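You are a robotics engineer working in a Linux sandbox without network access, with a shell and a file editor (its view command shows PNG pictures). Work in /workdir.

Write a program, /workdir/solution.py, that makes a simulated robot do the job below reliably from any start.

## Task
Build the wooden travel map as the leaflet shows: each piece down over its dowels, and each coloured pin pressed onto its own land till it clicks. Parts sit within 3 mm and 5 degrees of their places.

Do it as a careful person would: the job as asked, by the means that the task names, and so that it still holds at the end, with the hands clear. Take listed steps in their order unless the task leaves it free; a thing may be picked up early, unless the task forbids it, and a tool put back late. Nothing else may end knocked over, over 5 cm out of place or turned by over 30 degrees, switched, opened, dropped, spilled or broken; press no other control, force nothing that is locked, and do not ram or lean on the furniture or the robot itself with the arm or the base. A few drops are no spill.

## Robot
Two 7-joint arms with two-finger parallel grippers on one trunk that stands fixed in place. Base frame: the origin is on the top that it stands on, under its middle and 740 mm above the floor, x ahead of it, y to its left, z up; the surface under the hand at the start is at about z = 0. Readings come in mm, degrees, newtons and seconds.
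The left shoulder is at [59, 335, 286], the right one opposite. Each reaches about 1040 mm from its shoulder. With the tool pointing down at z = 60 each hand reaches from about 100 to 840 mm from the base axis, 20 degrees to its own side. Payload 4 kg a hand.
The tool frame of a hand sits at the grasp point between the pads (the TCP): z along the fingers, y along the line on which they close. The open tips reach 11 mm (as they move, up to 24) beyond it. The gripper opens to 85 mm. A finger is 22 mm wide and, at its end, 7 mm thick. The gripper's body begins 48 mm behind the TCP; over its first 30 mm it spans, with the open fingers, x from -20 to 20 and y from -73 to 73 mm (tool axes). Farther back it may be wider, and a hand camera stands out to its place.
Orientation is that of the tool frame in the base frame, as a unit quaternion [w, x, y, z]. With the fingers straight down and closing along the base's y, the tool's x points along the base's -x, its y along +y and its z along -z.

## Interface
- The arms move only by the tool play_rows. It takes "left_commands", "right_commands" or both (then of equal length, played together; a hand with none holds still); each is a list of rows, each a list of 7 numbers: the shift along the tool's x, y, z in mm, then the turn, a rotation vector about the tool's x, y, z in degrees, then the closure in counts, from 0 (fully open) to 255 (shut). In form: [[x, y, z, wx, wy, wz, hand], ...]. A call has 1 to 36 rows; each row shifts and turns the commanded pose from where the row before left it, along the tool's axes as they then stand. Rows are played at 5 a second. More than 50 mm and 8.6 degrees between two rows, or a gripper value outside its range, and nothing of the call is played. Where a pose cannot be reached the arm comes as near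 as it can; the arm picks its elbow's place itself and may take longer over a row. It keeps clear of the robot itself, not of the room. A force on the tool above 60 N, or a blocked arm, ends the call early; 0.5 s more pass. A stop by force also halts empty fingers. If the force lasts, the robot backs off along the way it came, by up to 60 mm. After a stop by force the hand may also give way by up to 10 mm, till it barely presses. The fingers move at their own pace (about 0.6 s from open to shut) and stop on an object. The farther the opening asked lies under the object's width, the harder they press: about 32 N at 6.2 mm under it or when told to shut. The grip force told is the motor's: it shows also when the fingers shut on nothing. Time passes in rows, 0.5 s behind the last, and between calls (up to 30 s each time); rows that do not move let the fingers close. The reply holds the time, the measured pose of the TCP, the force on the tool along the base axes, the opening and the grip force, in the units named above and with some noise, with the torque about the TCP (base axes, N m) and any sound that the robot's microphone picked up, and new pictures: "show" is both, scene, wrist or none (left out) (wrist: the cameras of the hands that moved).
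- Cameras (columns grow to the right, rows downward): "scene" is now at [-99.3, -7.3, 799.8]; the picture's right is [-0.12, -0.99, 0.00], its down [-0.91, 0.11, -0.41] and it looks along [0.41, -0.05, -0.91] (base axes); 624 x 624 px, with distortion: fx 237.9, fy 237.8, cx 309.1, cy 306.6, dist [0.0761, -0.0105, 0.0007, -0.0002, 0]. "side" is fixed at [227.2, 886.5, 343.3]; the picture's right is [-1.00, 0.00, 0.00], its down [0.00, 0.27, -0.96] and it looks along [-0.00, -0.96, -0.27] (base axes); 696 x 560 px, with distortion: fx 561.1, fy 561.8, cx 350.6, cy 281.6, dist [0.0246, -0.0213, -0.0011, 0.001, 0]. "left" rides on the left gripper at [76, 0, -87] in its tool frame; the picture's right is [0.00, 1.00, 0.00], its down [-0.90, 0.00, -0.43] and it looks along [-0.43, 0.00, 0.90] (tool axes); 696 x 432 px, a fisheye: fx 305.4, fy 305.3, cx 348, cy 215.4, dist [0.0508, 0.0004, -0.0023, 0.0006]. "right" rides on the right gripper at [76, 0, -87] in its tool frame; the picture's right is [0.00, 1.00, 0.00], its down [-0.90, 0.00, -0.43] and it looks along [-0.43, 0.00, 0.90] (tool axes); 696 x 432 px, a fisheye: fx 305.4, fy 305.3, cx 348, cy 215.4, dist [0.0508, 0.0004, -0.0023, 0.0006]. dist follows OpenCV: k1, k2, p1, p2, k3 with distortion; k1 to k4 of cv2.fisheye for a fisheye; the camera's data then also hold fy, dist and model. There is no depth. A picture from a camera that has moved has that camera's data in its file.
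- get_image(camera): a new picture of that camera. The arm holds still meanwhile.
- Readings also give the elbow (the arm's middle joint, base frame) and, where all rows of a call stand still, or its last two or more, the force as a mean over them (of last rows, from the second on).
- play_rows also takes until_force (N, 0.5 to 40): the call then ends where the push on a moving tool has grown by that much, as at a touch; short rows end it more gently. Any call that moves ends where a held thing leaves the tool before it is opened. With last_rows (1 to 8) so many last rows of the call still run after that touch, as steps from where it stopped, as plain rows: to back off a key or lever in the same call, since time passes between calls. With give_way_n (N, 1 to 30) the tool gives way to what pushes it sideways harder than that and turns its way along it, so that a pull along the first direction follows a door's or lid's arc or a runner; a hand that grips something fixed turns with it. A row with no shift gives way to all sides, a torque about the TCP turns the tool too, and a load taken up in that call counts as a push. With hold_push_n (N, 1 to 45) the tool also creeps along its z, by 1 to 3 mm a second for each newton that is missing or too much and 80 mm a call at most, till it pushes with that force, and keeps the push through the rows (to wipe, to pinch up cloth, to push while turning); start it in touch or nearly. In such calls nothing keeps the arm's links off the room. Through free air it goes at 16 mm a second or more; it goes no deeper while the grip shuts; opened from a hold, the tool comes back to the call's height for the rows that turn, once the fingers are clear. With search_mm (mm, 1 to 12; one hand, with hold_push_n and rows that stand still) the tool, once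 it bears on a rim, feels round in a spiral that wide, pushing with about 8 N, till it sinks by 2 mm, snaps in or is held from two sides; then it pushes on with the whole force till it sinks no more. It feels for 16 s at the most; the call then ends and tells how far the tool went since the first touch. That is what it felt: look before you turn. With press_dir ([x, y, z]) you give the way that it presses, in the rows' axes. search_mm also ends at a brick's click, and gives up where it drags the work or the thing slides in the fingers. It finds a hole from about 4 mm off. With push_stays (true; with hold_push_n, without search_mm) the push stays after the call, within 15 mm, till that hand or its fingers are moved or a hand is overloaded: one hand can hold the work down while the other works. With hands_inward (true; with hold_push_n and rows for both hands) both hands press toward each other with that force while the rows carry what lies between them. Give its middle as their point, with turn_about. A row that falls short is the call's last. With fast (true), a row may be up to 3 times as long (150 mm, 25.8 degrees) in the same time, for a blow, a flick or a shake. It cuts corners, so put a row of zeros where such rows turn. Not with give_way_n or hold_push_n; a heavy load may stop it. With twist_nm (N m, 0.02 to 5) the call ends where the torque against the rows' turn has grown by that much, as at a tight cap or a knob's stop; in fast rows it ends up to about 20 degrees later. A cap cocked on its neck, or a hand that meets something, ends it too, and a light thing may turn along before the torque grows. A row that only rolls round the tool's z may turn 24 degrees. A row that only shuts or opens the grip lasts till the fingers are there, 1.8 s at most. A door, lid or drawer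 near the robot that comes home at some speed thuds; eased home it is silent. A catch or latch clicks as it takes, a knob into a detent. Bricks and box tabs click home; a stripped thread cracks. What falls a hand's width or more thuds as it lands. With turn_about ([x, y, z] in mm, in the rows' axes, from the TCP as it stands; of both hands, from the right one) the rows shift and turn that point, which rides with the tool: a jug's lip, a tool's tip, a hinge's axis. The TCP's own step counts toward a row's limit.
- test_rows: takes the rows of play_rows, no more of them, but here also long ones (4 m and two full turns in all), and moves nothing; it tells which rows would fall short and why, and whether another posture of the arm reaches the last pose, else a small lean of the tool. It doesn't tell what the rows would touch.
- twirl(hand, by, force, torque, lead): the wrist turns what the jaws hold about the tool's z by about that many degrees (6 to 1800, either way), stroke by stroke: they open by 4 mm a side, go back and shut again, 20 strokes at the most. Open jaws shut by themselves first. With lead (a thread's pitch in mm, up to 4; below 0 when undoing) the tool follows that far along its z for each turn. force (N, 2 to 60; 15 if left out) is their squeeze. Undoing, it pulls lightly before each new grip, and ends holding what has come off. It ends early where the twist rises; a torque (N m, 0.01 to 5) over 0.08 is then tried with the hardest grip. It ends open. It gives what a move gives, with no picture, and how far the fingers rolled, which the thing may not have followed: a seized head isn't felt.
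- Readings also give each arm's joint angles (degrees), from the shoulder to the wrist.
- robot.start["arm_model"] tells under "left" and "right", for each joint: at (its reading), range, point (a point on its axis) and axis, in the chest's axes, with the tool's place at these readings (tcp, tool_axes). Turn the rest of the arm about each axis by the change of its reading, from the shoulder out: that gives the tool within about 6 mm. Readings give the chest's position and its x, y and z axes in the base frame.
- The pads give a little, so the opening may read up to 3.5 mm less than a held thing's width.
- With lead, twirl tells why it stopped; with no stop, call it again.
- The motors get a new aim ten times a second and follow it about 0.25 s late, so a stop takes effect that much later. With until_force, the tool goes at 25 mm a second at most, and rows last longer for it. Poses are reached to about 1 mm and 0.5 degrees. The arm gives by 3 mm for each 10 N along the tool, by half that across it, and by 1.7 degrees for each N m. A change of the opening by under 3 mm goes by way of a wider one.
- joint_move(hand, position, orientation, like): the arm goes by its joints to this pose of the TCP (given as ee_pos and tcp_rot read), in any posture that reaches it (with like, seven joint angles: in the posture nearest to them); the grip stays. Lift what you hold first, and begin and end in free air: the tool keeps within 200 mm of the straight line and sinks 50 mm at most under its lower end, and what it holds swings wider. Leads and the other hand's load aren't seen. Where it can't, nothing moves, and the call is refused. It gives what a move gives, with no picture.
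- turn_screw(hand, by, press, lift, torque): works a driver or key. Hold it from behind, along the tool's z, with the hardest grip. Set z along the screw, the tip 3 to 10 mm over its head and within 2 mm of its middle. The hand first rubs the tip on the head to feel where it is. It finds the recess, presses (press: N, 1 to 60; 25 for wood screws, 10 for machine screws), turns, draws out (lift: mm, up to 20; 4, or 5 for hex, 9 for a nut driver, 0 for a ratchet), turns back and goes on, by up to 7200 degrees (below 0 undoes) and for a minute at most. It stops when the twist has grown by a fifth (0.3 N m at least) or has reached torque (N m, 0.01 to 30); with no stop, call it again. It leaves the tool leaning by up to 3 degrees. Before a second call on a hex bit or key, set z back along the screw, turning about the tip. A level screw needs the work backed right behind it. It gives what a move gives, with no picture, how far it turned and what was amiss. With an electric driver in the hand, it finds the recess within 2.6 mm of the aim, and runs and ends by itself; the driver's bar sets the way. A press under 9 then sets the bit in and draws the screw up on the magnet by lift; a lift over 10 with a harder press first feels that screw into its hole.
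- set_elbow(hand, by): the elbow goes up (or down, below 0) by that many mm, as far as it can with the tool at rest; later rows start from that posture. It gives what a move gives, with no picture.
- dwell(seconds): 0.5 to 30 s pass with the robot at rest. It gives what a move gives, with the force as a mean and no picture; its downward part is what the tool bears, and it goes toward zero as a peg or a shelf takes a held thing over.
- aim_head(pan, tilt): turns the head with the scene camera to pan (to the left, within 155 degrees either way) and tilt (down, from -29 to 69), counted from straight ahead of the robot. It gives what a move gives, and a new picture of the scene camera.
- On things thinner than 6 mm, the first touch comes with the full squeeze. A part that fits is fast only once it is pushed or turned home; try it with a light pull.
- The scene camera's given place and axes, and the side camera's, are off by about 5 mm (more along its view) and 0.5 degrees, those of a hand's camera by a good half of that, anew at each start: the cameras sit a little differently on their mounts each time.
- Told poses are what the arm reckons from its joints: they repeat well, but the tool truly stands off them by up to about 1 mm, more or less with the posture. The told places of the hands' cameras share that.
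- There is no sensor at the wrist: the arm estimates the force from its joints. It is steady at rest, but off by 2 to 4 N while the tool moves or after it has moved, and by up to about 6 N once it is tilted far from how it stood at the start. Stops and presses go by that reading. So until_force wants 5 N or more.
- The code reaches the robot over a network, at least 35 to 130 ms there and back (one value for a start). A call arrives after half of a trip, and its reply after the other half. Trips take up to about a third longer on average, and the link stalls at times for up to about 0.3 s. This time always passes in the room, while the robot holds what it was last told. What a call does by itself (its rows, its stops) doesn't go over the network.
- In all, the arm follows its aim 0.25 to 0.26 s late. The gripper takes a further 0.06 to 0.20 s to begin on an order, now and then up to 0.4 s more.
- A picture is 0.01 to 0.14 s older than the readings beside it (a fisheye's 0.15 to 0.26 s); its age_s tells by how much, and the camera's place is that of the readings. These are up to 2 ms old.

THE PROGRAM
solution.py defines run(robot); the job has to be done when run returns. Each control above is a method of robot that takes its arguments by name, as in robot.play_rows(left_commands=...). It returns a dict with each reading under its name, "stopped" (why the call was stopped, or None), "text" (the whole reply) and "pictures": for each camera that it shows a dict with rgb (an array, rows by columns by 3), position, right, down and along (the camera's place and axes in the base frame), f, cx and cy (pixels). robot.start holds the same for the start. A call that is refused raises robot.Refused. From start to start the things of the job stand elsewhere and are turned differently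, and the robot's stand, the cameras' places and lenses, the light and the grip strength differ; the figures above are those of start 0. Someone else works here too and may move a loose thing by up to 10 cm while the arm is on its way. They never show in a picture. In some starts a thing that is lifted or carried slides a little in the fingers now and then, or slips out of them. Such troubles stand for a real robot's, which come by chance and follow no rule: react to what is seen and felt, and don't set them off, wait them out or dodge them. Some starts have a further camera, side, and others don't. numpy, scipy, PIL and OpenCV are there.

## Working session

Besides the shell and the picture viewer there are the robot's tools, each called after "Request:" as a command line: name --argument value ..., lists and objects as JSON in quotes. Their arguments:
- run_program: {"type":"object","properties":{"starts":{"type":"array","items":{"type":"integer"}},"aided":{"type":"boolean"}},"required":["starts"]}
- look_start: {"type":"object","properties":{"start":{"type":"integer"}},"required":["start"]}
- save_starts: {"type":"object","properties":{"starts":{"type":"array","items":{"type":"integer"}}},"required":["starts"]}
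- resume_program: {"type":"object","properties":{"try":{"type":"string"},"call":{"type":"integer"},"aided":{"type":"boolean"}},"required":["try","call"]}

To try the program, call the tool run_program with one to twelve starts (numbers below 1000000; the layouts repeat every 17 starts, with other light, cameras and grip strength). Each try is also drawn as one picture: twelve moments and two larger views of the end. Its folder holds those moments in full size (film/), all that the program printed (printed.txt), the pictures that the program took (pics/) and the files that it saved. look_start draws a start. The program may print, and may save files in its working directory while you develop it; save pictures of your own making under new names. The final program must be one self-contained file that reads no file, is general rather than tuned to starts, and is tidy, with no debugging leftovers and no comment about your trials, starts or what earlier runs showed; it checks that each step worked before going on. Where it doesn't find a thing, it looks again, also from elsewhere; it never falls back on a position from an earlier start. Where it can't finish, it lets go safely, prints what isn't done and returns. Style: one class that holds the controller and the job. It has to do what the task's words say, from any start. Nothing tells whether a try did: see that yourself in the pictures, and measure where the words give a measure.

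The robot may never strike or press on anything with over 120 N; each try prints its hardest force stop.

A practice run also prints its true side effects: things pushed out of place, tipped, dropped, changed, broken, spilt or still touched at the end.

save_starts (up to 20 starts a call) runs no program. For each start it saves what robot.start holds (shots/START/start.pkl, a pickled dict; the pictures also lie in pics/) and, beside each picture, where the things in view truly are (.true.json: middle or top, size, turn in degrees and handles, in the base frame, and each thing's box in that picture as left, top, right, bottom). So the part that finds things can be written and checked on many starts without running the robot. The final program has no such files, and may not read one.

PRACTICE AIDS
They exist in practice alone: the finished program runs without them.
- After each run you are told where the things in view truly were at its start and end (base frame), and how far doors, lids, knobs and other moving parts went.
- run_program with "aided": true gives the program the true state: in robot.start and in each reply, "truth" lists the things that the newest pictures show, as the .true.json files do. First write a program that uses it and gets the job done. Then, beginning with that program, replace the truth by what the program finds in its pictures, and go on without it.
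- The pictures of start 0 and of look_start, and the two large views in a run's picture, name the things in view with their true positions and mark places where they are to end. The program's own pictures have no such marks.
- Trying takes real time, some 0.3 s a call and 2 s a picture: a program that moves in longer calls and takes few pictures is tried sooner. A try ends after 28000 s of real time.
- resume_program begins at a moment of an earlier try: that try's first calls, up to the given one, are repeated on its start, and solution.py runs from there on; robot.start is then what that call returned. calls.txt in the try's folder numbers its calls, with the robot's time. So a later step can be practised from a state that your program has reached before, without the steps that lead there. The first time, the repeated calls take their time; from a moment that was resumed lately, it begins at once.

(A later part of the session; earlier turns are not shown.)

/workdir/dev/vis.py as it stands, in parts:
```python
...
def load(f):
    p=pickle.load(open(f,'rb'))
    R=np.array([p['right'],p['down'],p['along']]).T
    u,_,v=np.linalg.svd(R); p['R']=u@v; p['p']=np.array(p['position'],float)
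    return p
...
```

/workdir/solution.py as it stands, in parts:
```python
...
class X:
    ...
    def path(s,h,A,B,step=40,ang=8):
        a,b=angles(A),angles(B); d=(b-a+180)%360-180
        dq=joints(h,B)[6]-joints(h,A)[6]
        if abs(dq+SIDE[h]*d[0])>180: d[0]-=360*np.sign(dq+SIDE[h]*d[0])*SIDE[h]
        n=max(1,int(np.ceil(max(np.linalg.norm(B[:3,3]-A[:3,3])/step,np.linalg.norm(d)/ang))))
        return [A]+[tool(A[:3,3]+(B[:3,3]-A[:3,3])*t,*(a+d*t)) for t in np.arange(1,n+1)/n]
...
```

View /workdir/tmp/m.png

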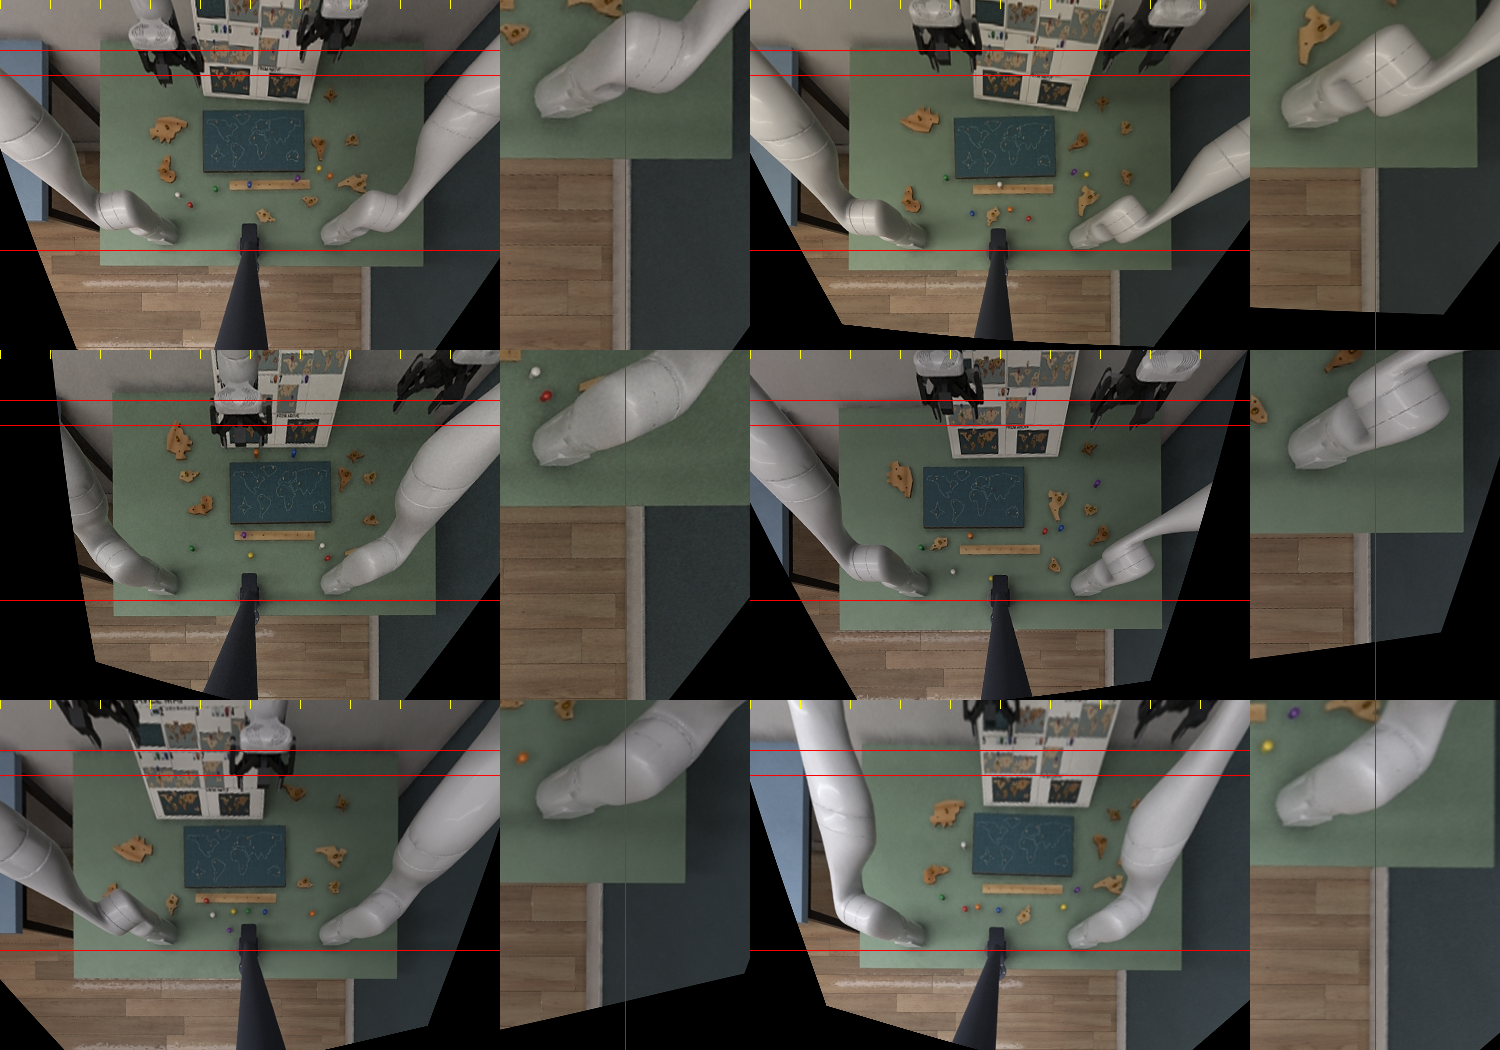

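```bash
cd /workdir; mkdir -p src; python3 - <<'E'
import pickle, numpy as np, textwrap
P=pickle.load(open('dev/pieces2.pkl','rb'))
sh=np.array([.17,.08]); full=dict(na='North America',gr='Greenland',eu='Europe',af='Africa',sa='South America',au='Australia',co='compass rose'); full['as']='Asia'
out='LANDS = {\n'
for n,p in P.items():
    v=(p['V']+p['print']*(400/394.3,240/235.9))/2-sh
    K=p['K']-sh
    pts=[K,*p['H'],*v]
    s=' '.join('(%.1f,~%.1f),'%tuple(q) for q in pts)[:-1]
    out+='    "%s": [\n'%full[n]+'\n'.join(textwrap.wrap(s,108,initial_indent=' '*8,subsequent_indent=' '*8)).replace('~',' ')+'],\n'
out+='}\n'
open('src/lands.txt','w').write(out); print(out)
E
cat > src/a_head.py <<'E'
"""Builds the wooden travel map: eight pieces down over their dowels, then seven pins onto their lands.

Lengths are in mm, angles in degrees. A pose is a 4 x 4 matrix in the base frame.
"""
from types import SimpleNamespace

import cv2
import numpy as np
from scipy import ndimage
from scipy.optimize import least_squares
from scipy.spatial.transform import Rotation

# The kit. The board's frame lies in the middle of its face, x to the east and y to the north.
# Each land lists its knob, its two holes and then its outline, clockwise.
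#LANDS
# The pins in the leaflet's order, each with its land.
PINS = {"white": "Greenland", "red": "North America", "yellow": "South America", "green": "Africa",
        "blue": "Europe", "orange": "Asia", "purple": "Australia"}
BOARD_HALF, BOARD_TOP, DOWEL = np.array([200.0, 120.0]), 15.0, 8.0
PRINT_SCALE, PRINT_SHIFT = np.array([0.9858, 0.9829]), np.array([0.17, 0.08])
PIECE_TOP, KNOB_TOP, STUD_TOP, HOLE_RADIUS, KNOB_RADIUS = 9.0, 21.0, 29.0, 3.1, 6.0
PIN_TOP, HEAD_HEIGHT, HEAD_RADIUS, FOOT_RADIUS = 28.0, 21.0, 9.5, 7.0
LEAFLET_WIDTH, LEAFLET_LENGTH, LEAFLET_LEAN = 425.0, 300.0, 30.0

# The robot.
SIDE = {"left": 1, "right": -1}
SHOULDER, UPPER_ARM, FOREARM, WRIST, SWIVEL = np.array([59.0, 335.0, 286.0]), 421.0, 314.5, 309.5, 15.0
FINGERS_DOWN = np.diag([-1.0, 1.0, -1.0])
FINGER_TIP, MAX_ROWS = 23.6, 36
WORKSPACE = np.array([745.0, 745.0])


def unit(v):
    return v / np.linalg.norm(v, axis=-1, keepdims=True)


def frame(position=(0, 0, 0), yaw=0, pitch=0, roll=0):
    """The pose, or array of poses, with this position and these Euler angles."""
    position = np.asarray(position, float)
    angles = np.stack(np.broadcast_arrays(yaw, pitch, roll, position[..., 0])[:3], -1)
    pose = np.zeros(angles.shape[:-1] + (4, 4))
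    matrices = Rotation.from_euler("ZYX", angles.reshape(-1, 3), degrees=True).as_matrix()
    pose[..., :3, :3] = matrices.reshape(angles.shape[:-1] + (3, 3))
    pose[..., :3, 3], pose[..., 3, 3] = position, 1
    return pose


def tool(point, yaw=0, pitch=0, roll=0, back=0):
    """A tool pose whose fingers point at a point from `back` before it. Pitch raises the camera."""
    pose = frame(point, yaw, pitch, roll)
    pose[..., :3, :3] = pose[..., :3, :3] @ FINGERS_DOWN
    pose[..., :3, 3] -= pose[..., :3, 2] * np.asarray(back)[..., None]
    return pose


def step_pose(step):
    """The pose that a shift and a rotation vector stand for."""
    pose = frame(step[:3])
    pose[:3, :3] = Rotation.from_rotvec(step[3:6], degrees=True).as_matrix()
    return pose


def step_between(a, b):
    """The shift and rotation vector from pose a to pose b, in a's axes."""
    change = np.linalg.inv(a) @ b
    return np.r_[change[:3, 3], Rotation.from_matrix(change[:3, :3]).as_rotvec(degrees=True)]


def carried(pose, points):
    """Points of a frame, or of many frames, in the frame's parent."""
    return np.asarray(points) @ np.swapaxes(pose[..., :3, :3], -1, -2) + pose[..., None, :3, 3]


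def at_height(points, z):
    return np.c_[points, np.full(len(points), z)]


def grid(*axes):
    return np.stack(np.meshgrid(*axes, indexing="ij"), -1).reshape(-1, len(axes))


def angle_about(a, b, axis):
    return np.degrees(np.arctan2((np.cross(a, b) * axis).sum(-1), (a * b).sum(-1)))


def border(corners, spacing, trim=1.5):
    """Points along a clockwise polygon, short of its corners, and their outward normals."""
    points, normals = [], []
    for a, b in zip(corners, np.roll(corners, -1, 0)):
        length = np.linalg.norm(b - a)
        along = np.linspace(trim, length - trim, max(2, round(length / spacing)))
        points.append(a + along[:, None] * (b - a) / length)
        normals.append(np.tile([a[1] - b[1], b[0] - a[0]], (len(along), 1)) / length)
    return np.vstack(points), np.vstack(normals)


def posture(hand, pose):
    """The joint angles for a tool pose, and the wrist's distance from the shoulder."""
    mirror, up = np.array([1, -SIDE[hand], 1]), np.array([0, 0, 1.0])
    x, z = pose[..., :3, 0] * mirror, pose[..., :3, 2] * mirror
    wrist = pose[..., :3, 3] * mirror - WRIST * z - SHOULDER * (1, -1, 1)
    reach = np.linalg.norm(wrist, axis=-1, keepdims=True)
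    outward = unit(np.cross(wrist, up))
    foot = np.clip((reach ** 2 + UPPER_ARM ** 2 - FOREARM ** 2) / (2 * reach), 0, UPPER_ARM - 1)
    lean = np.cross(outward, wrist / reach) * np.cos(np.radians(SWIVEL)) + outward * np.sin(np.radians(SWIVEL))
    elbow = wrist / reach * foot + lean * np.sqrt(UPPER_ARM ** 2 - foot ** 2)
    upper, fore = unit(elbow), unit(wrist - elbow)
    hinges = unit(np.cross(up, upper)), unit(np.cross(upper, fore)), unit(np.cross(fore, z))
    joints = [np.degrees(np.arctan2(upper[..., 1], upper[..., 0])), angle_about(up, upper, hinges[0]),
              -angle_about(hinges[0], hinges[1], upper), angle_about(upper, fore, hinges[1]),
              -angle_about(hinges[1], hinges[2], fore), angle_about(fore, z, hinges[2]),
              -angle_about(np.cross(hinges[2], z), -x, z)]
    return np.stack(joints, -1), reach[..., 0]


def strain(hand, pose):
    """A cost that is 0 for easy postures, 1 at the arm's limits and steep beyond them."""
    joints, reach = posture(hand, pose)
    bend, roll = joints[..., 5], joints[..., 6]
    margins = np.stack([(reach - 252) / 40, (726 - reach) / 40, (bend - 16) / 15, (112 - bend) / 15,
                        (152 - roll) / 40, (roll + 160) / 40, (140 - abs(joints[..., 4])) / 30])
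    return (np.clip(1 - margins, 0, 1) ** 2 + 20 * np.clip(-margins, 0, None)).sum(0)


def hand_shape(opening):
    """Balls (x, y, z, radius) in the tool frame that cover the hand."""
    w = opening / 2
    half = [(x, w + 3.5, z, 3.6) for x in (-8, 0, 8) for z in (FINGER_TIP - 3.2, 12)]
    half += [(x, w + 8, z, 8) for x in (-5, 5) for z in (7, -5)]
    half += [(0, w + 12, -20, 18), (0, w / 2 + 32, -42, 22), (0, 25, -68, 28), (62, 22, -100, 24), (85, 22, -100, 22)]
    middle = [(-25, 0, -105, 40), (15, 0, -110, 44)] + [(0, 0, z, 50) for z in (-160, -210, -260, -310)]
    return np.vstack([half, np.array(half) * (1, -1, 1, 1), middle])


def rod(a, b, radius):
    """An obstacle (pose, half sizes, rounding) round the line from a to b."""
    along = np.subtract(b, a)
    yaw, pitch = np.arctan2(along[1], along[0]), np.arctan2(np.hypot(*along[:2]), along[2])
    return frame(np.add(a, b) / 2, *np.degrees([yaw, pitch])), (0, 0, np.linalg.norm(along) / 2), radius


def clearance(poses, balls, obstacles):
    """The smallest gap between the balls, carried by each pose, and the obstacles."""
    points = carried(poses, balls[:, :3])
    gap = (WORKSPACE - abs(points[..., :2])).min(-1)
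    for pose, half, radius in obstacles:
        outside = abs((points - pose[:3, 3]) @ pose[:3, :3]) - half
        distance = np.linalg.norm(np.maximum(outside, 0), axis=-1) + np.minimum(outside.max(-1), 0)
        gap = np.minimum(gap, distance - radius)
    return (gap - balls[:, 3]).min(-1)


def project(view, points):
    """The pixels of points; those that the lens does not take in land far outside the picture."""
    x, y, z = np.moveaxis((points - view.pose[:3, 3]) @ view.pose[:3, :3], -1, 0)
    k, off = view.dist, np.hypot(x, y) + 1e-9
    angle = np.arctan2(off, z)
    if view.fisheye:
        gain = angle * np.polyval([k[3], k[2], k[1], k[0], 1], angle ** 2) / off
    else:
        gain = np.polyval([k[4], k[1], k[0], 1], np.tan(angle) ** 2) * np.tan(angle) / off
    pixels = np.stack([x * gain, y * gain], -1) * view.focal + view.centre
    return np.where((angle < (1.35 if view.fisheye else 1.1))[..., None], pixels, -1e3)


def sample(image, pixels):
    """The values of a one-channel image at these pixels, 0 outside it."""
    return ndimage.map_coordinates(image, [pixels[..., 1], pixels[..., 0]], order=1)


def blur(image, sigma):
    return cv2.GaussianBlur(image, (0, 0), sigma)


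def match(view, image, plane, reach, points, weights, yaws, cell):
    """The pose in a plane, near its origin, at which weighted points gather the most of an image."""
    size = int(np.linalg.norm(points, axis=1).max() / cell) + 2
    free = int(reach / cell)
    ticks = np.arange(-size - free, size + free + 1) * cell
    flat = sample(image, project(view, carried(plane, at_height(grid(ticks, ticks), 0))))
    flat = blur(flat.reshape(len(ticks), -1).astype(np.float32), 0.7)
    best = (-np.inf, plane)
    for yaw in yaws:
        template = np.zeros((2 * size + 1,) * 2, np.float32)
        np.add.at(template, tuple(np.rint(points @ frame(yaw=yaw)[:2, :2].T / cell + size).astype(int).T), weights)
        _, score, _, (j, i) = cv2.minMaxLoc(cv2.matchTemplate(flat, template, cv2.TM_CCORR))
        if score > best[0]:
            best = (score, plane @ frame(((i - free) * cell, (j - free) * cell, 0), yaw))
    return best


def behind_fingers(view, points):
    """Which points the hand's own fingers hide from its camera."""
    local = carried(np.linalg.inv(view.tool), np.vstack([points, view.pose[:3, 3]]))
    eye, rays = local[-1], local[:-1] - local[-1]
    hidden = np.zeros(len(points), bool)
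    for face in (12, 0, -12):
        share = (face - eye[0]) / np.minimum(rays[:, 0], -1e-6)
        aside, z = abs(eye[1] + share * rays[:, 1]) - view.opening / 2, eye[2] + share * rays[:, 2]
        finger = (z < FINGER_TIP + 1.5) & (aside > -1.5) & (aside < 17)
        hidden |= (share < 1) & (finger | (z < -5) & (aside > -3) & (aside < 45) | (z < -45))
    return hidden


def in_sight(view, points):
    pixels = project(view, points)
    inside = ((pixels > 5) & (pixels < np.array(view.rgb.shape[1::-1]) - 6)).all(-1)
    return inside & ~behind_fingers(view, points)


def find_edges(view, image, points, normals, reach, ridge=False):
    """Follows each point's normal to the steepest fall of an image (or its crest).

    Gives the pixels found, the normals in the picture and how strong each find is.
    """
    pixels = project(view, points)
    along = unit(project(view, points + 0.1 * np.cross(normals, unit(points - view.pose[:3, 3]))) - pixels + 1e-12)
    across = along[:, ::-1] * (1, -1)
    offsets = np.arange(-reach - 1, reach + 1.01, 0.25)
    lines = pixels[:, None] + across[:, None] * offsets[:, None]
    profile = sum(sample(image, lines + shift * along[:, None]) for shift in (-0.7, 0, 0.7)) / 3
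    strength = ndimage.gaussian_filter1d(profile, 1.5 if ridge else 2.5, order=0 if ridge else 1, mode="nearest")
    strength = strength if ridge else -4 * strength
    top, each = strength[:, 3:-3].argmax(1) + 3, np.arange(len(points))
    before, peak, after = (strength[each, top + i] for i in (-1, 0, 1))
    offset = offsets[top] + 0.25 * np.clip((before - after) / (2 * (before - 2 * peak + after) - 1e-12), -1, 1)
    return pixels + across * offset[:, None], across, peak * (peak >= np.maximum(before, after))


def fit(measure, views, pose, slack, reaches, expected=None):
    """Moves a pose till a model's edges lie on those in the views.

    measure(view, pose, reach) gives the model's points, their pixels, the normals in the picture, and which
    of them were found. slack is how far the pose may well lie from the expected one, along and about its
    axes. Gives the pose and, for each view, how many points agree and how many should.
    """
    expected = pose if expected is None else expected
    probes = [step_pose(step) for step in 0.01 * np.eye(6)]
    for reach in reaches:
        marks = [measure(view, pose, reach) for view in views]

        def misses(trial):
            return [((project(view, carried(trial, points)) - pixels) * across).sum(1)[found]
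                    for view, (points, pixels, across, found) in zip(views, marks)]

        for _ in range(4):
            miss = np.concatenate(misses(pose))
            slope = np.stack([(np.concatenate(misses(pose @ probe)) - miss) / 0.01 for probe in probes], 1)
            weight = 1 / (1 + (miss / (0.3 * reach)) ** 2)
            hold = 1 / np.square(slack)
            pull = slope.T @ (weight * miss) + hold * step_between(expected, pose)
            pose = pose @ step_pose(-np.linalg.solve(slope.T @ (weight[:, None] * slope) + np.diag(hold), pull))
    return pose, np.array([[(abs(miss) < 0.6 * reach).sum(), len(mark[0])] for miss, mark in zip(misses(pose), marks)])

E
cat > src/b_motion.py <<'E'

class MapBuilder:
    def __init__(self, robot):
        self.robot, self.now = robot, robot.start
        self.random = np.random.default_rng(0)
        self.opening = dict.fromkeys(SIDE, 85.0)      # as asked of each hand
        self.mount = dict.fromkeys(SIDE, np.eye(4))   # each camera's true pose, from its told one
        self.board = {}                               # the board's pose as each arm sees it
        self.leaflet = None
        self.where = {}                               # the last known pose of each part
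        self.done = []
        self.held = None
        self.views = []

    # ---- Moving ----

    def pose(self, hand):
        w, *xyz = self.now[hand + "_tcp_rot"]
        pose = frame(self.now[hand + "_ee_pos"])
        pose[:3, :3] = Rotation.from_quat([*xyz, w]).as_matrix()
        return pose

    def rows(self, hand, poses, still=0):
        poses = [self.pose(hand), *poses]
        steps = [step_between(a, b) for a, b in zip(poses, poses[1:])] + [np.zeros(6)] * still
        closure = int(np.clip((86 - self.opening[hand]) / 0.338, 0, 255))
        return {hand + "_commands": [[*step.tolist(), closure] for step in steps]}

    def play(self, hand, poses=(), still=0, **options):
        """Takes a hand through these poses. Tells whether it went through without a stop."""
        while len(poses) + still > MAX_ROWS:
            first, poses = poses[:MAX_ROWS - 6], poses[MAX_ROWS - 6:]
            if not self.play(hand, first) or not self.is_at(hand, first[-1]):
                return False
        self.now = self.robot.play_rows(**self.rows(hand, poses, still), **options)
        return not self.now["stopped"]

    def is_at(self, hand, pose):
        return (abs(step_between(self.pose(hand), pose)) < (4, 4, 4, 2, 2, 2)).all()

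    def grip(self, hand, opening):
        self.opening[hand] = opening
        self.play(hand, still=3)
        return self.now[hand + "_opening"]

    def spell(self, hand, pose):
        """Position and Euler angles of a tool pose, with the yaw counted within the wrist's own range."""
        yaw, pitch, roll = Rotation.from_matrix(pose[:3, :3] @ FINGERS_DOWN).as_euler("ZYX", degrees=True)
        x, y = pose[:2, 3] - WRIST * pose[:2, 2] - SHOULDER[:2] * (1, SIDE[hand])
        middle = np.degrees(np.arctan2(y, x)) - SIDE[hand] * posture(hand, pose)[0][6]
        return np.r_[pose[:3, 3], middle + (yaw - middle - 164 * SIDE[hand] + 180) % 360 - 180 + 164 * SIDE[hand],
                     pitch, roll]

    @staticmethod
    def track(stations, stride):
        """Tool poses from the first station on through the others, at most `stride` apart."""
        spelt = []
        for a, b in zip(stations, stations[1:]):
            count = int(max(np.linalg.norm((b - a)[:3]) / stride, np.linalg.norm((b - a)[3:]) / (0.2 * stride))) + 1
            spelt += list(np.linspace(a, b, count + 1)[1:])
        spelt = np.array(spelt)
        return list(tool(spelt[:, :3], *spelt[:, 3:].T))

    def can_follow(self, hand, poses):
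        reply = self.robot.test_rows(**self.rows(hand, poses))
        return self.test_ok(reply)

    def line(self, hand, goal, stride=30, **options):
        """Moves the tool straight to a pose close by."""
        a, b = self.spell(hand, self.pose(hand)), self.spell(hand, goal)
        b[3] = a[3] + (b[3] - a[3] + 180) % 360 - 180
        return self.play(hand, self.track([a, b], stride), **options)

    def obstacles(self, hand, but=None):
        """What this hand has to keep clear of, with a margin round the big things."""
        found = [rod((0, 0, -50), (0, 0, 40), 50), (frame((0, 0, 85)), (66, 22, 18), 12),
                 rod((0, 0, 100), (-99, 0, 800), 45)]
        found += [rod((60, 330 * side, -50), (60, 332 * side, 290), 58) for side in SIDE.values()]
        other = next(name for name in SIDE if name != hand)
        pose = self.pose(other)
        links = [SHOULDER * (1, SIDE[other], 1), self.now[other + "_elbow"], pose[:3, 3] - WRIST * pose[:3, 2]]
        found += [rod(a, b, 70) for a, b in zip(links, links[1:])] + [rod(links[2], pose[:3, 3] - 60 * pose[:3, 2], 105)]
        sheet = self.leaflet @ frame(roll=90 - LEAFLET_LEAN) @ frame((0, LEAFLET_LENGTH / 2, -40))
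        found.append((sheet, (LEAFLET_WIDTH / 2, LEAFLET_LENGTH / 2, 40), 10))
        found.append((self.board[hand] @ frame((0, 0, -BOARD_TOP)), (*BOARD_HALF, BOARD_TOP), 0))
        for name, pose in self.where.items():
            if name != but:
                ends, radius = ((8, 20), HEAD_RADIUS) if name in PINS else ((9, STUD_TOP - 5), KNOB_RADIUS + 1)
                found.append(rod(*carried(pose, [(0, 0, z) for z in ends]), radius))
        return found

    def travel(self, hand, goal, **options):
        """Moves a hand through free air to a pose, round whatever is in the way."""
        balls = hand_shape(max(self.opening[hand], 20))
        if self.held:
            balls = np.vstack([balls, self.held.balls])
        obstacles = self.obstacles(hand, self.held and self.held.name)
        a, b = self.spell(hand, self.pose(hand)), self.spell(hand, goal)
        share = np.linspace(0, 1, 13)[:, None]
        for count in (1, 200):
            vias = (a + b) / 2 + self.random.normal(size=(count, 6)) * (count > 1) * (110, 110, 0, 35, 12, 0)
            vias[count // 2 + 1:, 2] += self.random.uniform(0, 150, len(vias[count // 2 + 1:]))
            ways = np.concatenate([a + share * (vias[:, None] - a), vias[:, None] + share * (b - vias[:, None])], 1)
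            poses = tool(ways[..., :3], *np.moveaxis(ways[..., 3:], -1, 0))
            lowest = (carried(poses, balls[:, :3])[..., 2] - balls[:, 3]).min(-1)
            ease = np.stack([np.minimum(clearance(poses, balls, obstacles), 12), np.minimum(lowest, 80) + 3,
                             -20 * np.maximum(strain(hand, poses), 0.5)])
            lack = np.clip(np.minimum(ease[..., :1], ease[..., -1:]) - 4 - ease, 0, None).max(-1)
            cost = np.linalg.norm(np.diff(ways, axis=1) * (1, 1, 2, 1, 3, 3), axis=-1).sum(-1) + 50 * lack.sum(0)
            for best in np.argsort(cost)[:6]:
                stations = [a, vias[best], b]
                if lack[:, best].max() < (0.1 if count == 1 else 6) and self.can_follow(hand, self.track(stations, 80)):
                    return self.play(hand, self.track(stations, 38), **options) and self.is_at(hand, goal)
        return False

    def home(self, hand):
        return tool((250, 530 * SIDE[hand], 270), 150 * SIDE[hand])

    def unwind(self, hand):
        """Brings an arm home by its joints, into the posture that the plans count on."""
        goal = self.home(hand)
        *xyz, w = Rotation.from_matrix(goal[:3, :3]).as_quat().tolist()
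        self.now = self.robot.joint_move(hand=hand, position=goal[:3, 3].tolist(), orientation=[w, *xyz],
                                         like=posture(hand, goal)[0].tolist())

    def take_turn(self, hand):
        """Parks the other arm."""
        other = next(name for name in SIDE if name != hand)
        if not self.is_at(other, self.home(other)) and not self.travel(other, self.home(other)):
            self.unwind(other)

    # ---- Looking ----

    def view(self, camera):
        """The newest picture of a camera, with all that is needed to measure in it."""
        picture = self.now["pictures"][camera]
        told = frame(picture["position"])
        told[:3, :3] = Rotation.from_matrix(np.transpose([picture[k] for k in ("right", "down", "along")])).as_matrix()
        view = SimpleNamespace(rgb=blur(picture["rgb"].astype(np.float32), 0.5), hand=camera, pose=told,
                               focal=(picture["f"], picture["fy"]), centre=(picture["cx"], picture["cy"]),
                               dist=picture["dist"], fisheye=picture["model"] == "fisheye", images={})
        if camera in SIDE:
            view.pose, view.tool, view.opening = told @ self.mount[camera], self.pose(camera), self.now[camera + "_opening"]
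            self.views.append(view)
        return view

    def look_at(self, point, back, hands=SIDE, yaw=None, pitch=10):
        """A picture of a point from an easy pose about `back` away, at the yaw and pitch wished for if it can be."""
        choices = grid(np.arange(-180, 180, 15), np.arange(-30, 51, 10), (back, 1.3 * back))
        poses = tool(point, choices[:, 0], choices[:, 1], back=choices[:, 2])
        ranked = []
        for hand in hands:
            gap = clearance(poses, hand_shape(self.opening[hand]), self.obstacles(hand))
            turn = abs((choices[:, 0] - (self.spell(hand, self.pose(hand))[3] if yaw is None else yaw) + 180) % 360 - 180)
            cost = 3 * strain(hand, poses) + np.clip(20 - gap, 0, None) ** 2 / 100 + (choices[:, 2] > back) / 2
            cost += ((choices[:, 1] - pitch) / 30) ** 2 + turn / (200 if yaw is None else 50)
            cost += self.is_at(hand, self.home(hand)) / 2
            ranked += [(cost[i], hand, i) for i in np.argsort(cost)[:20:4] if gap[i] > 5 and cost[i] < 10]
        for _, hand, i in sorted(ranked):
            self.take_turn(hand)
            if self.travel(hand, poses[i], still=2, show="wrist"):
                return self.view(hand)
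        return None

    # ---- The board and the leaflet ----

    def find_furniture(self, pan):
        """Finds the board, but for half a turn, and the foot of the leaflet with the head's camera."""
        self.now = self.robot.aim_head(pan=pan, tilt=60)
        view = self.view("scene")
        red, _, blue = np.moveaxis(view.rgb + 5, -1, 0)
        cells = grid(*[np.arange(-half - 18, half + 20, 4) for half in BOARD_HALF])
        depth = (BOARD_HALF - abs(cells)).min(1)
        cells, inside = cells[depth < 30], depth[depth < 30] > 0
        score, board = match(view, np.log(blue / red), frame((400, 0, BOARD_TOP)), 280, cells,
                             np.where(inside, 1 / inside.sum(), -1 / (~inside).sum()), np.arange(-180, 0, 2), 4)
        cells = grid(np.arange(-LEAFLET_WIDTH / 2 - 30, LEAFLET_WIDTH / 2 + 30, 3), np.arange(-13.5, 15, 3))
        inside = (abs(cells[:, 0]) < LEAFLET_WIDTH / 2) & (cells[:, 1] > 0)
        contrast, self.leaflet = match(view, np.log(blue), frame((520, 0, 0)), 220, cells,
                                       np.where(inside, 1 / inside.sum(), -1 / (~inside).sum()), np.arange(-130, -50), 3)
        self.board = dict.fromkeys(SIDE, board)
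        self.log("furniture", score, contrast, board[:2, 3], self.leaflet[:2, 3])
        return score > 0.15 and contrast > 0.12

    def lines(self, view):
        """An image of the thin bright lines on the board's blue face."""
        if "lines" not in view.images:
            light = np.log(view.rgb @ np.float32([0, 0.6, 0.4]) + 5)
            blueness = blur(view.rgb[..., 2] - view.rgb[..., 0], 1.5) / (blur(view.rgb[..., 2], 1.5) + 20)
            view.images["face"] = cv2.erode((blueness > 0.08).astype(np.float32), np.ones((5, 5)))
            view.images["lines"] = (blur(light, 0.5) - blur(light, 2.5)) * view.images["face"]
        return view.images["lines"]

    def printed(self):
        """Points and normals of the outlines printed on the board that no piece covers yet."""
        bare = [border(np.array(land[3:]) * PRINT_SCALE + PRINT_SHIFT, 1.5)
                for name, land in LANDS.items() if name not in self.done]
        return [at_height(np.vstack(part), 0) for part in zip(*bare)]

    def fit_board(self, view, pose, slack, reaches=(4, 2.5, 1.5)):
        image, (points, normals) = self.lines(view), self.printed()

        def measure(view, pose, reach):
            placed = carried(pose, points)
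            seen = in_sight(view, placed) & (sample(view.images["face"], project(view, placed)) > 0.5)
            seen &= unit(view.pose[:3, 3] - placed)[:, 2] > 0.55
            pixels, across, strength = find_edges(view, image, placed[seen], normals[seen] @ pose[:3, :3].T, reach, True)
            return points[seen], pixels, across, strength > 0.04

        pose, ((agree, due),) = fit(measure, [view], pose, slack, reaches)
        self.log("board", agree, due, pose[:3, 3])
        return pose if agree > max(20, 0.6 * due) else None

    def seek_board(self, view, reach, yaws, slack):
        points = self.printed()[0][:, :2]
        _, pose = match(view, np.clip(self.lines(view), 0, 0.15), self.board[view.hand], reach, points,
                        np.ones(len(points)), yaws, 1.5)
        return self.fit_board(view, pose, slack)

    def calibrate(self, hand):
        """Looks at the board from several sides to learn how this hand's camera sits, and where the board is."""
        shots = []
        for aside, turn, pitch, back in ((60, 80, 20, 190), (-60, 140, 0, 130), (0, 200, 30, 150), (70, 270, 10, 170),
                                         (-70, 220, -10, 110), (0, 110, 10, 100)):
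            point = self.board[hand][:3, 3] + (-10, aside * SIDE[hand], 0)
            view = self.look_at(point, back, [hand], (turn - 40) * SIDE[hand], pitch)
            yaws = np.arange(-4, 4.1, 0.8)
            pose = view and self.seek_board(view, 25, np.r_[yaws, yaws + 180], (20, 20, 20, 5, 5, 5))
            if pose is not None:
                shots.append((view.pose, np.linalg.inv(view.pose) @ pose))
                self.board[hand] = pose
        if len(shots) < 4:
            return False
        first = self.board[hand]

        def misses(x):
            mount, board = step_pose(x[:6]), first @ step_pose(x[6:])
            apart = [step_between(board, told @ mount @ seen) * (3, 3, 3, 10, 10, 10) for told, seen in shots]
            return np.r_[np.ravel(apart), x[:6] / (4, 4, 4, 0.6, 0.6, 0.6), board[2, 3] - BOARD_TOP]

        result = least_squares(misses, np.zeros(12), loss="soft_l1")
        self.mount[hand], self.board[hand] = step_pose(result.x[:6]), first @ step_pose(result.x[6:])
        for view in self.views:
            if view.hand == hand:
                view.pose = view.pose @ self.mount[hand]
        self.log("calibrated", hand, result.x[:6], self.board[hand][:3, 3], abs(result.fun).max())
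        return True
E
cat > src/t_survey.py <<'E'

    def log(self, *a):
        print(*[np.round(x, 2) if isinstance(x, (float, np.ndarray, np.floating)) else x for x in a])

    def test_ok(self, reply):
        t = reply['text']
        if not hasattr(self, 'said'): self.said = set()
        k = ''.join(c for c in t if not c.isdigit())[:60]
        if k not in self.said: self.said.add(k); print('TEST', {a: b for a, b in reply.items() if a != 'pictures'})
        return 'short' not in t or 'no row' in t or 'none' in t

    def survey(self, hand):
        for x, y in ((500, 330), (500, 540), (230, 540), (230, 330), (150, 170), (220, 40)):
            v = self.look_at((x, y * SIDE[hand], 0), 220, [hand])
            print('survey', hand, x, y, v and self.spell(hand, v.tool).round(), self.now[hand + '_joint angles'])

def run(robot):
    import pickle
    np.set_printoptions(precision=2, suppress=True, linewidth=200)
    m = MapBuilder(robot)
    for hand in SIDE: m.unwind(hand)
    m.find_furniture(0)
    scene = m.view('scene')
    try:
        for hand in SIDE:
            m.calibrate(hand); m.survey(hand)
    finally:
        for v in m.views + [scene]: v.images = {}; v.rgb = v.rgb.round().astype(np.uint8)
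        pickle.dump(dict(views=m.views, scene=scene, board=m.board, leaflet=m.leaflet, mount=m.mount), open('survey.pkl', 'wb'))
E
cat > build.sh <<'E'
#!/bin/bash
# usage: build.sh out parts...
cd /workdir; out=$1; shift
python3 - "$out" "$@" <<'P'
import sys
s=''.join(open('src/'+p+'.py').read() for p in sys.argv[2:]).replace('#LANDS\n',open('src/lands.txt').read())
open(sys.argv[1],'w').write(s); compile(s,sys.argv[1],'exec')
P
E
chmod +x build.sh; ./build.sh solution.py a_head b_motion t_survey; python3 - <<'E'
import sys; sys.path.insert(0,'/workdir')
from solution import *
import pickle,time
np.set_printoptions(precision=2,suppress=True,linewidth=200)
for s in range(17):
    d=pickle.load(open(f'/workdir/shots/{s}/start.pkl','rb'))
    m=MapBuilder(SimpleNamespace(start=d,aim_head=lambda **k:d)); t=time.time(); m.find_furniture(0)
    import json
    tr=[x for x in json.load(open(f'/workdir/shots/{s}/pics/000_scene.true.json')) if 'board' in x['name']] if 0 else ''
    print('    ',s,np.degrees(np.arctan2(m.board['left'][1,0],m.board['left'][0,0])),np.degrees(np.arctan2(m.leaflet[1,0],m.leaflet[0,0])),round(time.time()-t,1))
for h in SIDE:
    for yaw in range(-180,180,45):
        for p in ((250,530*SIDE[h],270),(450,-200*SIDE[h],100)):
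            T=tool(p,yaw); print(h,p,yaw,m.spell(h,T)[3].round(),posture(h,T)[0][6].round(),end=' | ')
        print()
E
```

```text
LANDS = {
    "North America": [
        (-114.2, 37.2), (-144.0, 68.9), (-90.8, 40.4), (-181.7, 83.0), (-110.4, 81.3), (-105.7, 64.4),
        (-92.0, 55.3), (-87.5, 69.0), (-73.4, 64.4), (-63.1, 52.4), (-80.3, 39.0), (-89.6, 16.3),
        (-96.6, 20.8), (-108.0, 16.3), (-97.7, 1.3), (-102.3, -4.8), (-118.5, 4.3), (-139.2, 31.3),
        (-143.8, 52.5), (-162.1, 64.6), (-187.4, 69.2)],
    "Greenland": [
        (-45.1, 83.6), (-63.3, 95.9), (-27.6, 94.4), (-80.2, 94.7), (-64.5, 103.5), (-29.8, 104.8),
        (-13.9, 97.4), (-20.7, 81.1), (-47.2, 62.9), (-58.7, 73.4), (-63.3, 85.6)],
    "Europe": [
        (33.2, 58.6), (11.5, 48.5), (51.7, 65.8), (24.1, 82.4), (48.4, 77.7), (62.1, 79.4), (59.8, 46.4),
        (37.0, 42.0), (31.1, 32.9), (18.4, 40.4), (5.9, 38.9), (0.0, 32.9), (-9.2, 32.9), (-8.2, 41.8),
        (-0.0, 44.8), (-2.4, 50.7), (11.5, 58.4), (8.1, 68.9)],
    "Asia": [
        (112.5, 44.9), (73.6, 29.8), (149.4, 68.8), (65.5, 79.3), (84.2, 85.2), (121.7, 92.9),
        (154.6, 85.7), (186.2, 79.3), (184.0, 58.5), (164.3, 61.5), (161.0, 43.4), (142.6, 32.8),
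        (140.3, 13.4), (126.4, 5.8), (125.3, -9.2), (115.9, -9.1), (106.8, 8.7), (92.0, -13.7),
        (81.5, 10.3), (69.0, 11.8), (55.0, -3.1), (43.5, 22.3), (41.2, 35.6), (63.1, 40.2)],
    "Africa": [
        (27.6, -10.2), (2.4, 5.8), (31.1, -52.7), (-4.8, 26.7), (13.9, 28.2), (25.4, 22.2), (37.9, 22.1),
        (50.7, -7.8), (59.7, -7.9), (47.1, -31.7), (48.3, -46.7), (37.9, -70.7), (24.0, -76.7),
        (16.0, -49.9), (17.2, -33.2), (11.5, -18.2), (-7.0, -18.1), (-17.3, -3.1), (-15.0, 13.2)],
    "South America": [
        (-60.9, -42.3), (-77.0, -24.3), (-70.1, -67.8), (-88.7, -13.8), (-77.1, -7.8), (-57.5, -18.2),
        (-37.8, -34.9), (-45.0, -58.1), (-72.4, -89.9), (-74.6, -105.3), (-83.9, -100.8), (-79.4, -52.9),
        (-91.0, -31.9)],
    "Australia": [
        (154.8, -60.2), (139.1, -66.1), (171.2, -67.6), (129.7, -57.5), (154.1, -39.4), (160.8, -48.0),
        (166.7, -37.8), (180.4, -63.2), (174.6, -82.5), (163.1, -81.1), (152.6, -75.1), (132.1, -78.1)],
    "compass rose": [
        (-144.9, -60.3), (-145.0, -45.8), (-145.0, -72.8), (-144.9, -18.2), (-135.8, -51.1),
        (-116.9, -60.3), (-135.7, -69.3), (-144.9, -88.4), (-154.2, -69.4), (-172.8, -60.3), (-154.2, -51.2)],
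}

furniture 0.33 0.6 [432. -16.] [718.  -6.]
     0 -88.0 -96.00000000000001 0.4
furniture 0.34 0.49 [432.   0.] [733.  -3.]
     1 -92.0 -92.99999999999999 0.4
furniture 0.35 0.52 [408.   8.] [601. -27.]
     2 -88.0 -91.0 0.5
furniture 0.32 0.51 [408. -20.] [ 688. -132.]
     3 -88.0 -100.0 0.4
furniture 0.32 0.47 [400. 112.] [661. 177.]
     4 -92.0 -91.0 0.4
furniture 0.34 0.58 [432. 104.] [730. 147.]
     5 -80.0 -92.99999999999999 0.4
furniture 0.31 0.62 [380.  56.] [652. 111.]
     6 -82.0 -97.0 0.5
furniture 0.32 0.45 [424. 116.] [607.  84.]
     7 -86.0 -91.0 0.4
furniture 0.33 0.47 [440.  96.] [733. 198.]
     8 -92.0 -89.00000000000001 0.4
furniture 0.35 0.64 [ 424. -120.] [733. -78.]
     9 -88.0 -94.0 0.3
furniture 0.34 0.55 [420.   0.] [715.  84.]
     10 -92.0 -94.0 0.4
furniture 0.34 0.5 [456. 136.] [739.  45.]
     11 -94.0 -94.0 0.4
furniture 0.34 0.52 [408. 104.] [568. -21.]
     12 -89.99999999999999 -89.00000000000001 0.4
furniture 0.33 0.46 [368.  60.] [628. 150.]
     13 -88.0 -92.0 0.5
furniture 0.35 0.5 [380. 156.] [565.  96.]
     14 -92.0 -89.00000000000001 0.4
furniture 0.31 0.43 [416. -92.] [ 574. -144.]
     15 -92.0 -91.0 0.4
furniture 0.34 0.48 [432.   4.] [733. -27.]
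     16 -89.99999999999999 -94.0 0.4
left (250, 530, 270) -180 180.0 30.0 | left (450, -200, 100) -180 180.0 -61.0 | 
left (250, 530, 270) -135 225.0 -15.0 | left (450, -200, 100) -135 225.0 -106.0 | 
left (250, 530, 270) -90 270.0 -60.0 | left (450, -200, 100) -90 270.0 -151.0 | 
left (250, 530, 270) -45 315.0 -105.0 | left (450, -200, 100) -45 -45.0 164.0 | 
left (250, 530, 270) 0 360.0 -150.0 | left (450, -200, 100) 0 0.0 119.0 | 
left (250, 530, 270) 45 45.0 165.0 | left (450, -200, 100) 45 45.0 74.0 | 
left (250, 530, 270) 90 90.0 120.0 | left (450, -200, 100) 90 90.0 29.0 | 
left (250, 530, 270) 135 135.0 75.0 | left (450, -200, 100) 135 135.0 -16.0 | 
right (250, -530, 270) -180 -180.0 30.0 | right (450, 200, 100) -180 -180.0 -61.0 | 
right (250, -530, 270) -135 -135.0 75.0 | right (450, 200, 100) -135 -135.0 -16.0 | 
right (250, -530, 270) -90 -90.0 120.0 | right (450, 200, 100) -90 -90.0 29.0 | 
right (250, -530, 270) -45 -45.0 165.0 | right (450, 200, 100) -45 -45.0 74.0 | 
right (250, -530, 270) 0 -360.0 -150.0 | right (450, 200, 100) 0 0.0 119.0 | 
right (250, -530, 270) 45 -315.0 -105.0 | right (450, 200, 100) 45 45.0 164.0 | 
right (250, -530, 270) 90 -270.0 -60.0 | right (450, 200, 100) 90 -270.0 -151.0 | 
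right (250, -530, 270) 135 -225.0 -15.0 | right (450, 200, 100) 135 -225.0 -106.0 | 
```

```bash
cd /workdir; python3 - <<'E'
s=open('src/b_motion.py').read()
old=s[s.index("        contrast, self.leaflet = match"):s.index("        self.board = dict.fromkeys(SIDE, board)")]
new='''        tint, light = self.against_table(view)
        paper = np.clip(light / 0.3, 0, 1) * (tint > 0.1) - np.clip(1.5 - tint / 0.1, 0, 1)
        contrast, self.leaflet = match(view, paper, frame((520, 0, 0)), 220, cells,
                                       np.where(inside, 1 / inside.sum(), -1 / (~inside).sum()), np.arange(-130, -50), 3)
'''
s=s.replace(old,new)
s=s.replace('''    def find_furniture(self, pan):''','''    @staticmethod
    def against_table(view):
        """How far each pixel's colour lies from the table's, and by how much it is lighter."""
        pixels = project(view, at_height(grid(np.arange(100, 600, 10), np.arange(-500, 501, 10)), 0))
        logs = np.log(view.rgb + 5)
        logs -= np.median([sample(channel, pixels) for channel in np.moveaxis(logs, -1, 0)], axis=1)
        return np.linalg.norm(logs - logs.mean(-1, keepdims=True), axis=-1), logs[..., 2]

    def find_furniture(self, pan):''')
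old=s[s.index("        middle = np.degrees(np.arctan2(y, x)) - SIDE"):s.index("    @staticmethod\n    def track")]
new='''        near = np.degrees(np.arctan2(y, x)) + SIDE[hand] * (180 - SWIVEL - posture(hand, pose)[0][6])
        return np.r_[pose[:3, 3], near + wrapped(yaw - near), pitch, roll]

'''
s=s.replace(old,new)
s=s.replace("b[3] = a[3] + (b[3] - a[3] + 180) % 360 - 180","b[3] = a[3] + wrapped(b[3] - a[3])")
s=s.replace("abs((choices[:, 0] - (self.spell(hand, self.pose(hand))[3] if yaw is None else yaw) + 180) % 360 - 180)","abs(wrapped(choices[:, 0] - (self.spell(hand, self.pose(hand))[3] if yaw is None else yaw)))")
open('src/b_motion.py','w').write(s)
s=open('src/a_head.py').read()
s=s.replace('''def angle_about(''','''def wrapped(angle):
    return (angle + 180) % 360 - 180


def angle_about(''')
open('src/a_head.py','w').write(s)
E
./build.sh solution.py a_head b_motion t_survey; python3 - <<'E'
import sys; sys.path.insert(0,'/workdir')
from solution import *
import pickle,time
np.set_printoptions(precision=2,suppress=True,linewidth=200)
tiles=[]
for s in range(17):
    d=pickle.load(open(f'/workdir/shots/{s}/start.pkl','rb'))
    m=MapBuilder(SimpleNamespace(start=d,aim_head=lambda **k:d)); t=time.time(); m.find_furniture(0)
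    v=m.view('scene'); im=cv2.resize(d['pictures']['scene']['rgb'],None,fx=2,fy=2,interpolation=cv2.INTER_CUBIC)
    sheet=m.leaflet@frame(roll=60); uv=project(v,carried(sheet,[(-212,0,0),(212,0,0),(212,300,0),(-212,300,0)]))*2+.5
    cv2.polylines(im,[uv.round().astype(np.int32)],True,(255,0,0)); c=uv.mean(0).astype(int)
    tiles.append(cv2.getRectSubPix(im,(340,300),(float(c[0]),float(c[1]))))
tiles+=[tiles[0]*0]*3
cv2.imwrite('/workdir/tmp/m.png',np.vstack([np.hstack(tiles[i:i+5]) for i in range(0,20,5)])[...,::-1])
E
```

```text
furniture 0.33 0.77 [432. -16.] [316. -12.]
furniture 0.34 1.0 [432.   0.] [619.  21.]
furniture 0.35 1.09 [408.   8.] [604. -27.]
furniture 0.32 0.61 [408. -20.] [ 583. -102.]
furniture 0.32 0.48 [400. 112.] [301. 132.]
furniture 0.34 0.69 [432. 104.] [322.  84.]
furniture 0.31 0.52 [380.  56.] [562. 123.]
furniture 0.32 0.81 [424. 116.] [313. 111.]
furniture 0.33 0.69 [440.  96.] [328.  84.]
furniture 0.35 0.69 [ 424. -120.] [ 310. -123.]
furniture 0.34 0.9 [420.   0.] [601.  33.]
furniture 0.34 1.02 [456. 136.] [628.  63.]
furniture 0.34 0.9 [408. 104.] [574. -21.]
furniture 0.33 0.4 [368.  60.] [673. 219.]
furniture 0.35 1.0 [380. 156.] [568.  99.]
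furniture 0.31 0.73 [416. -92.] [301. -99.]
furniture 0.34 0.94 [432.   4.] [619.   3.]
```

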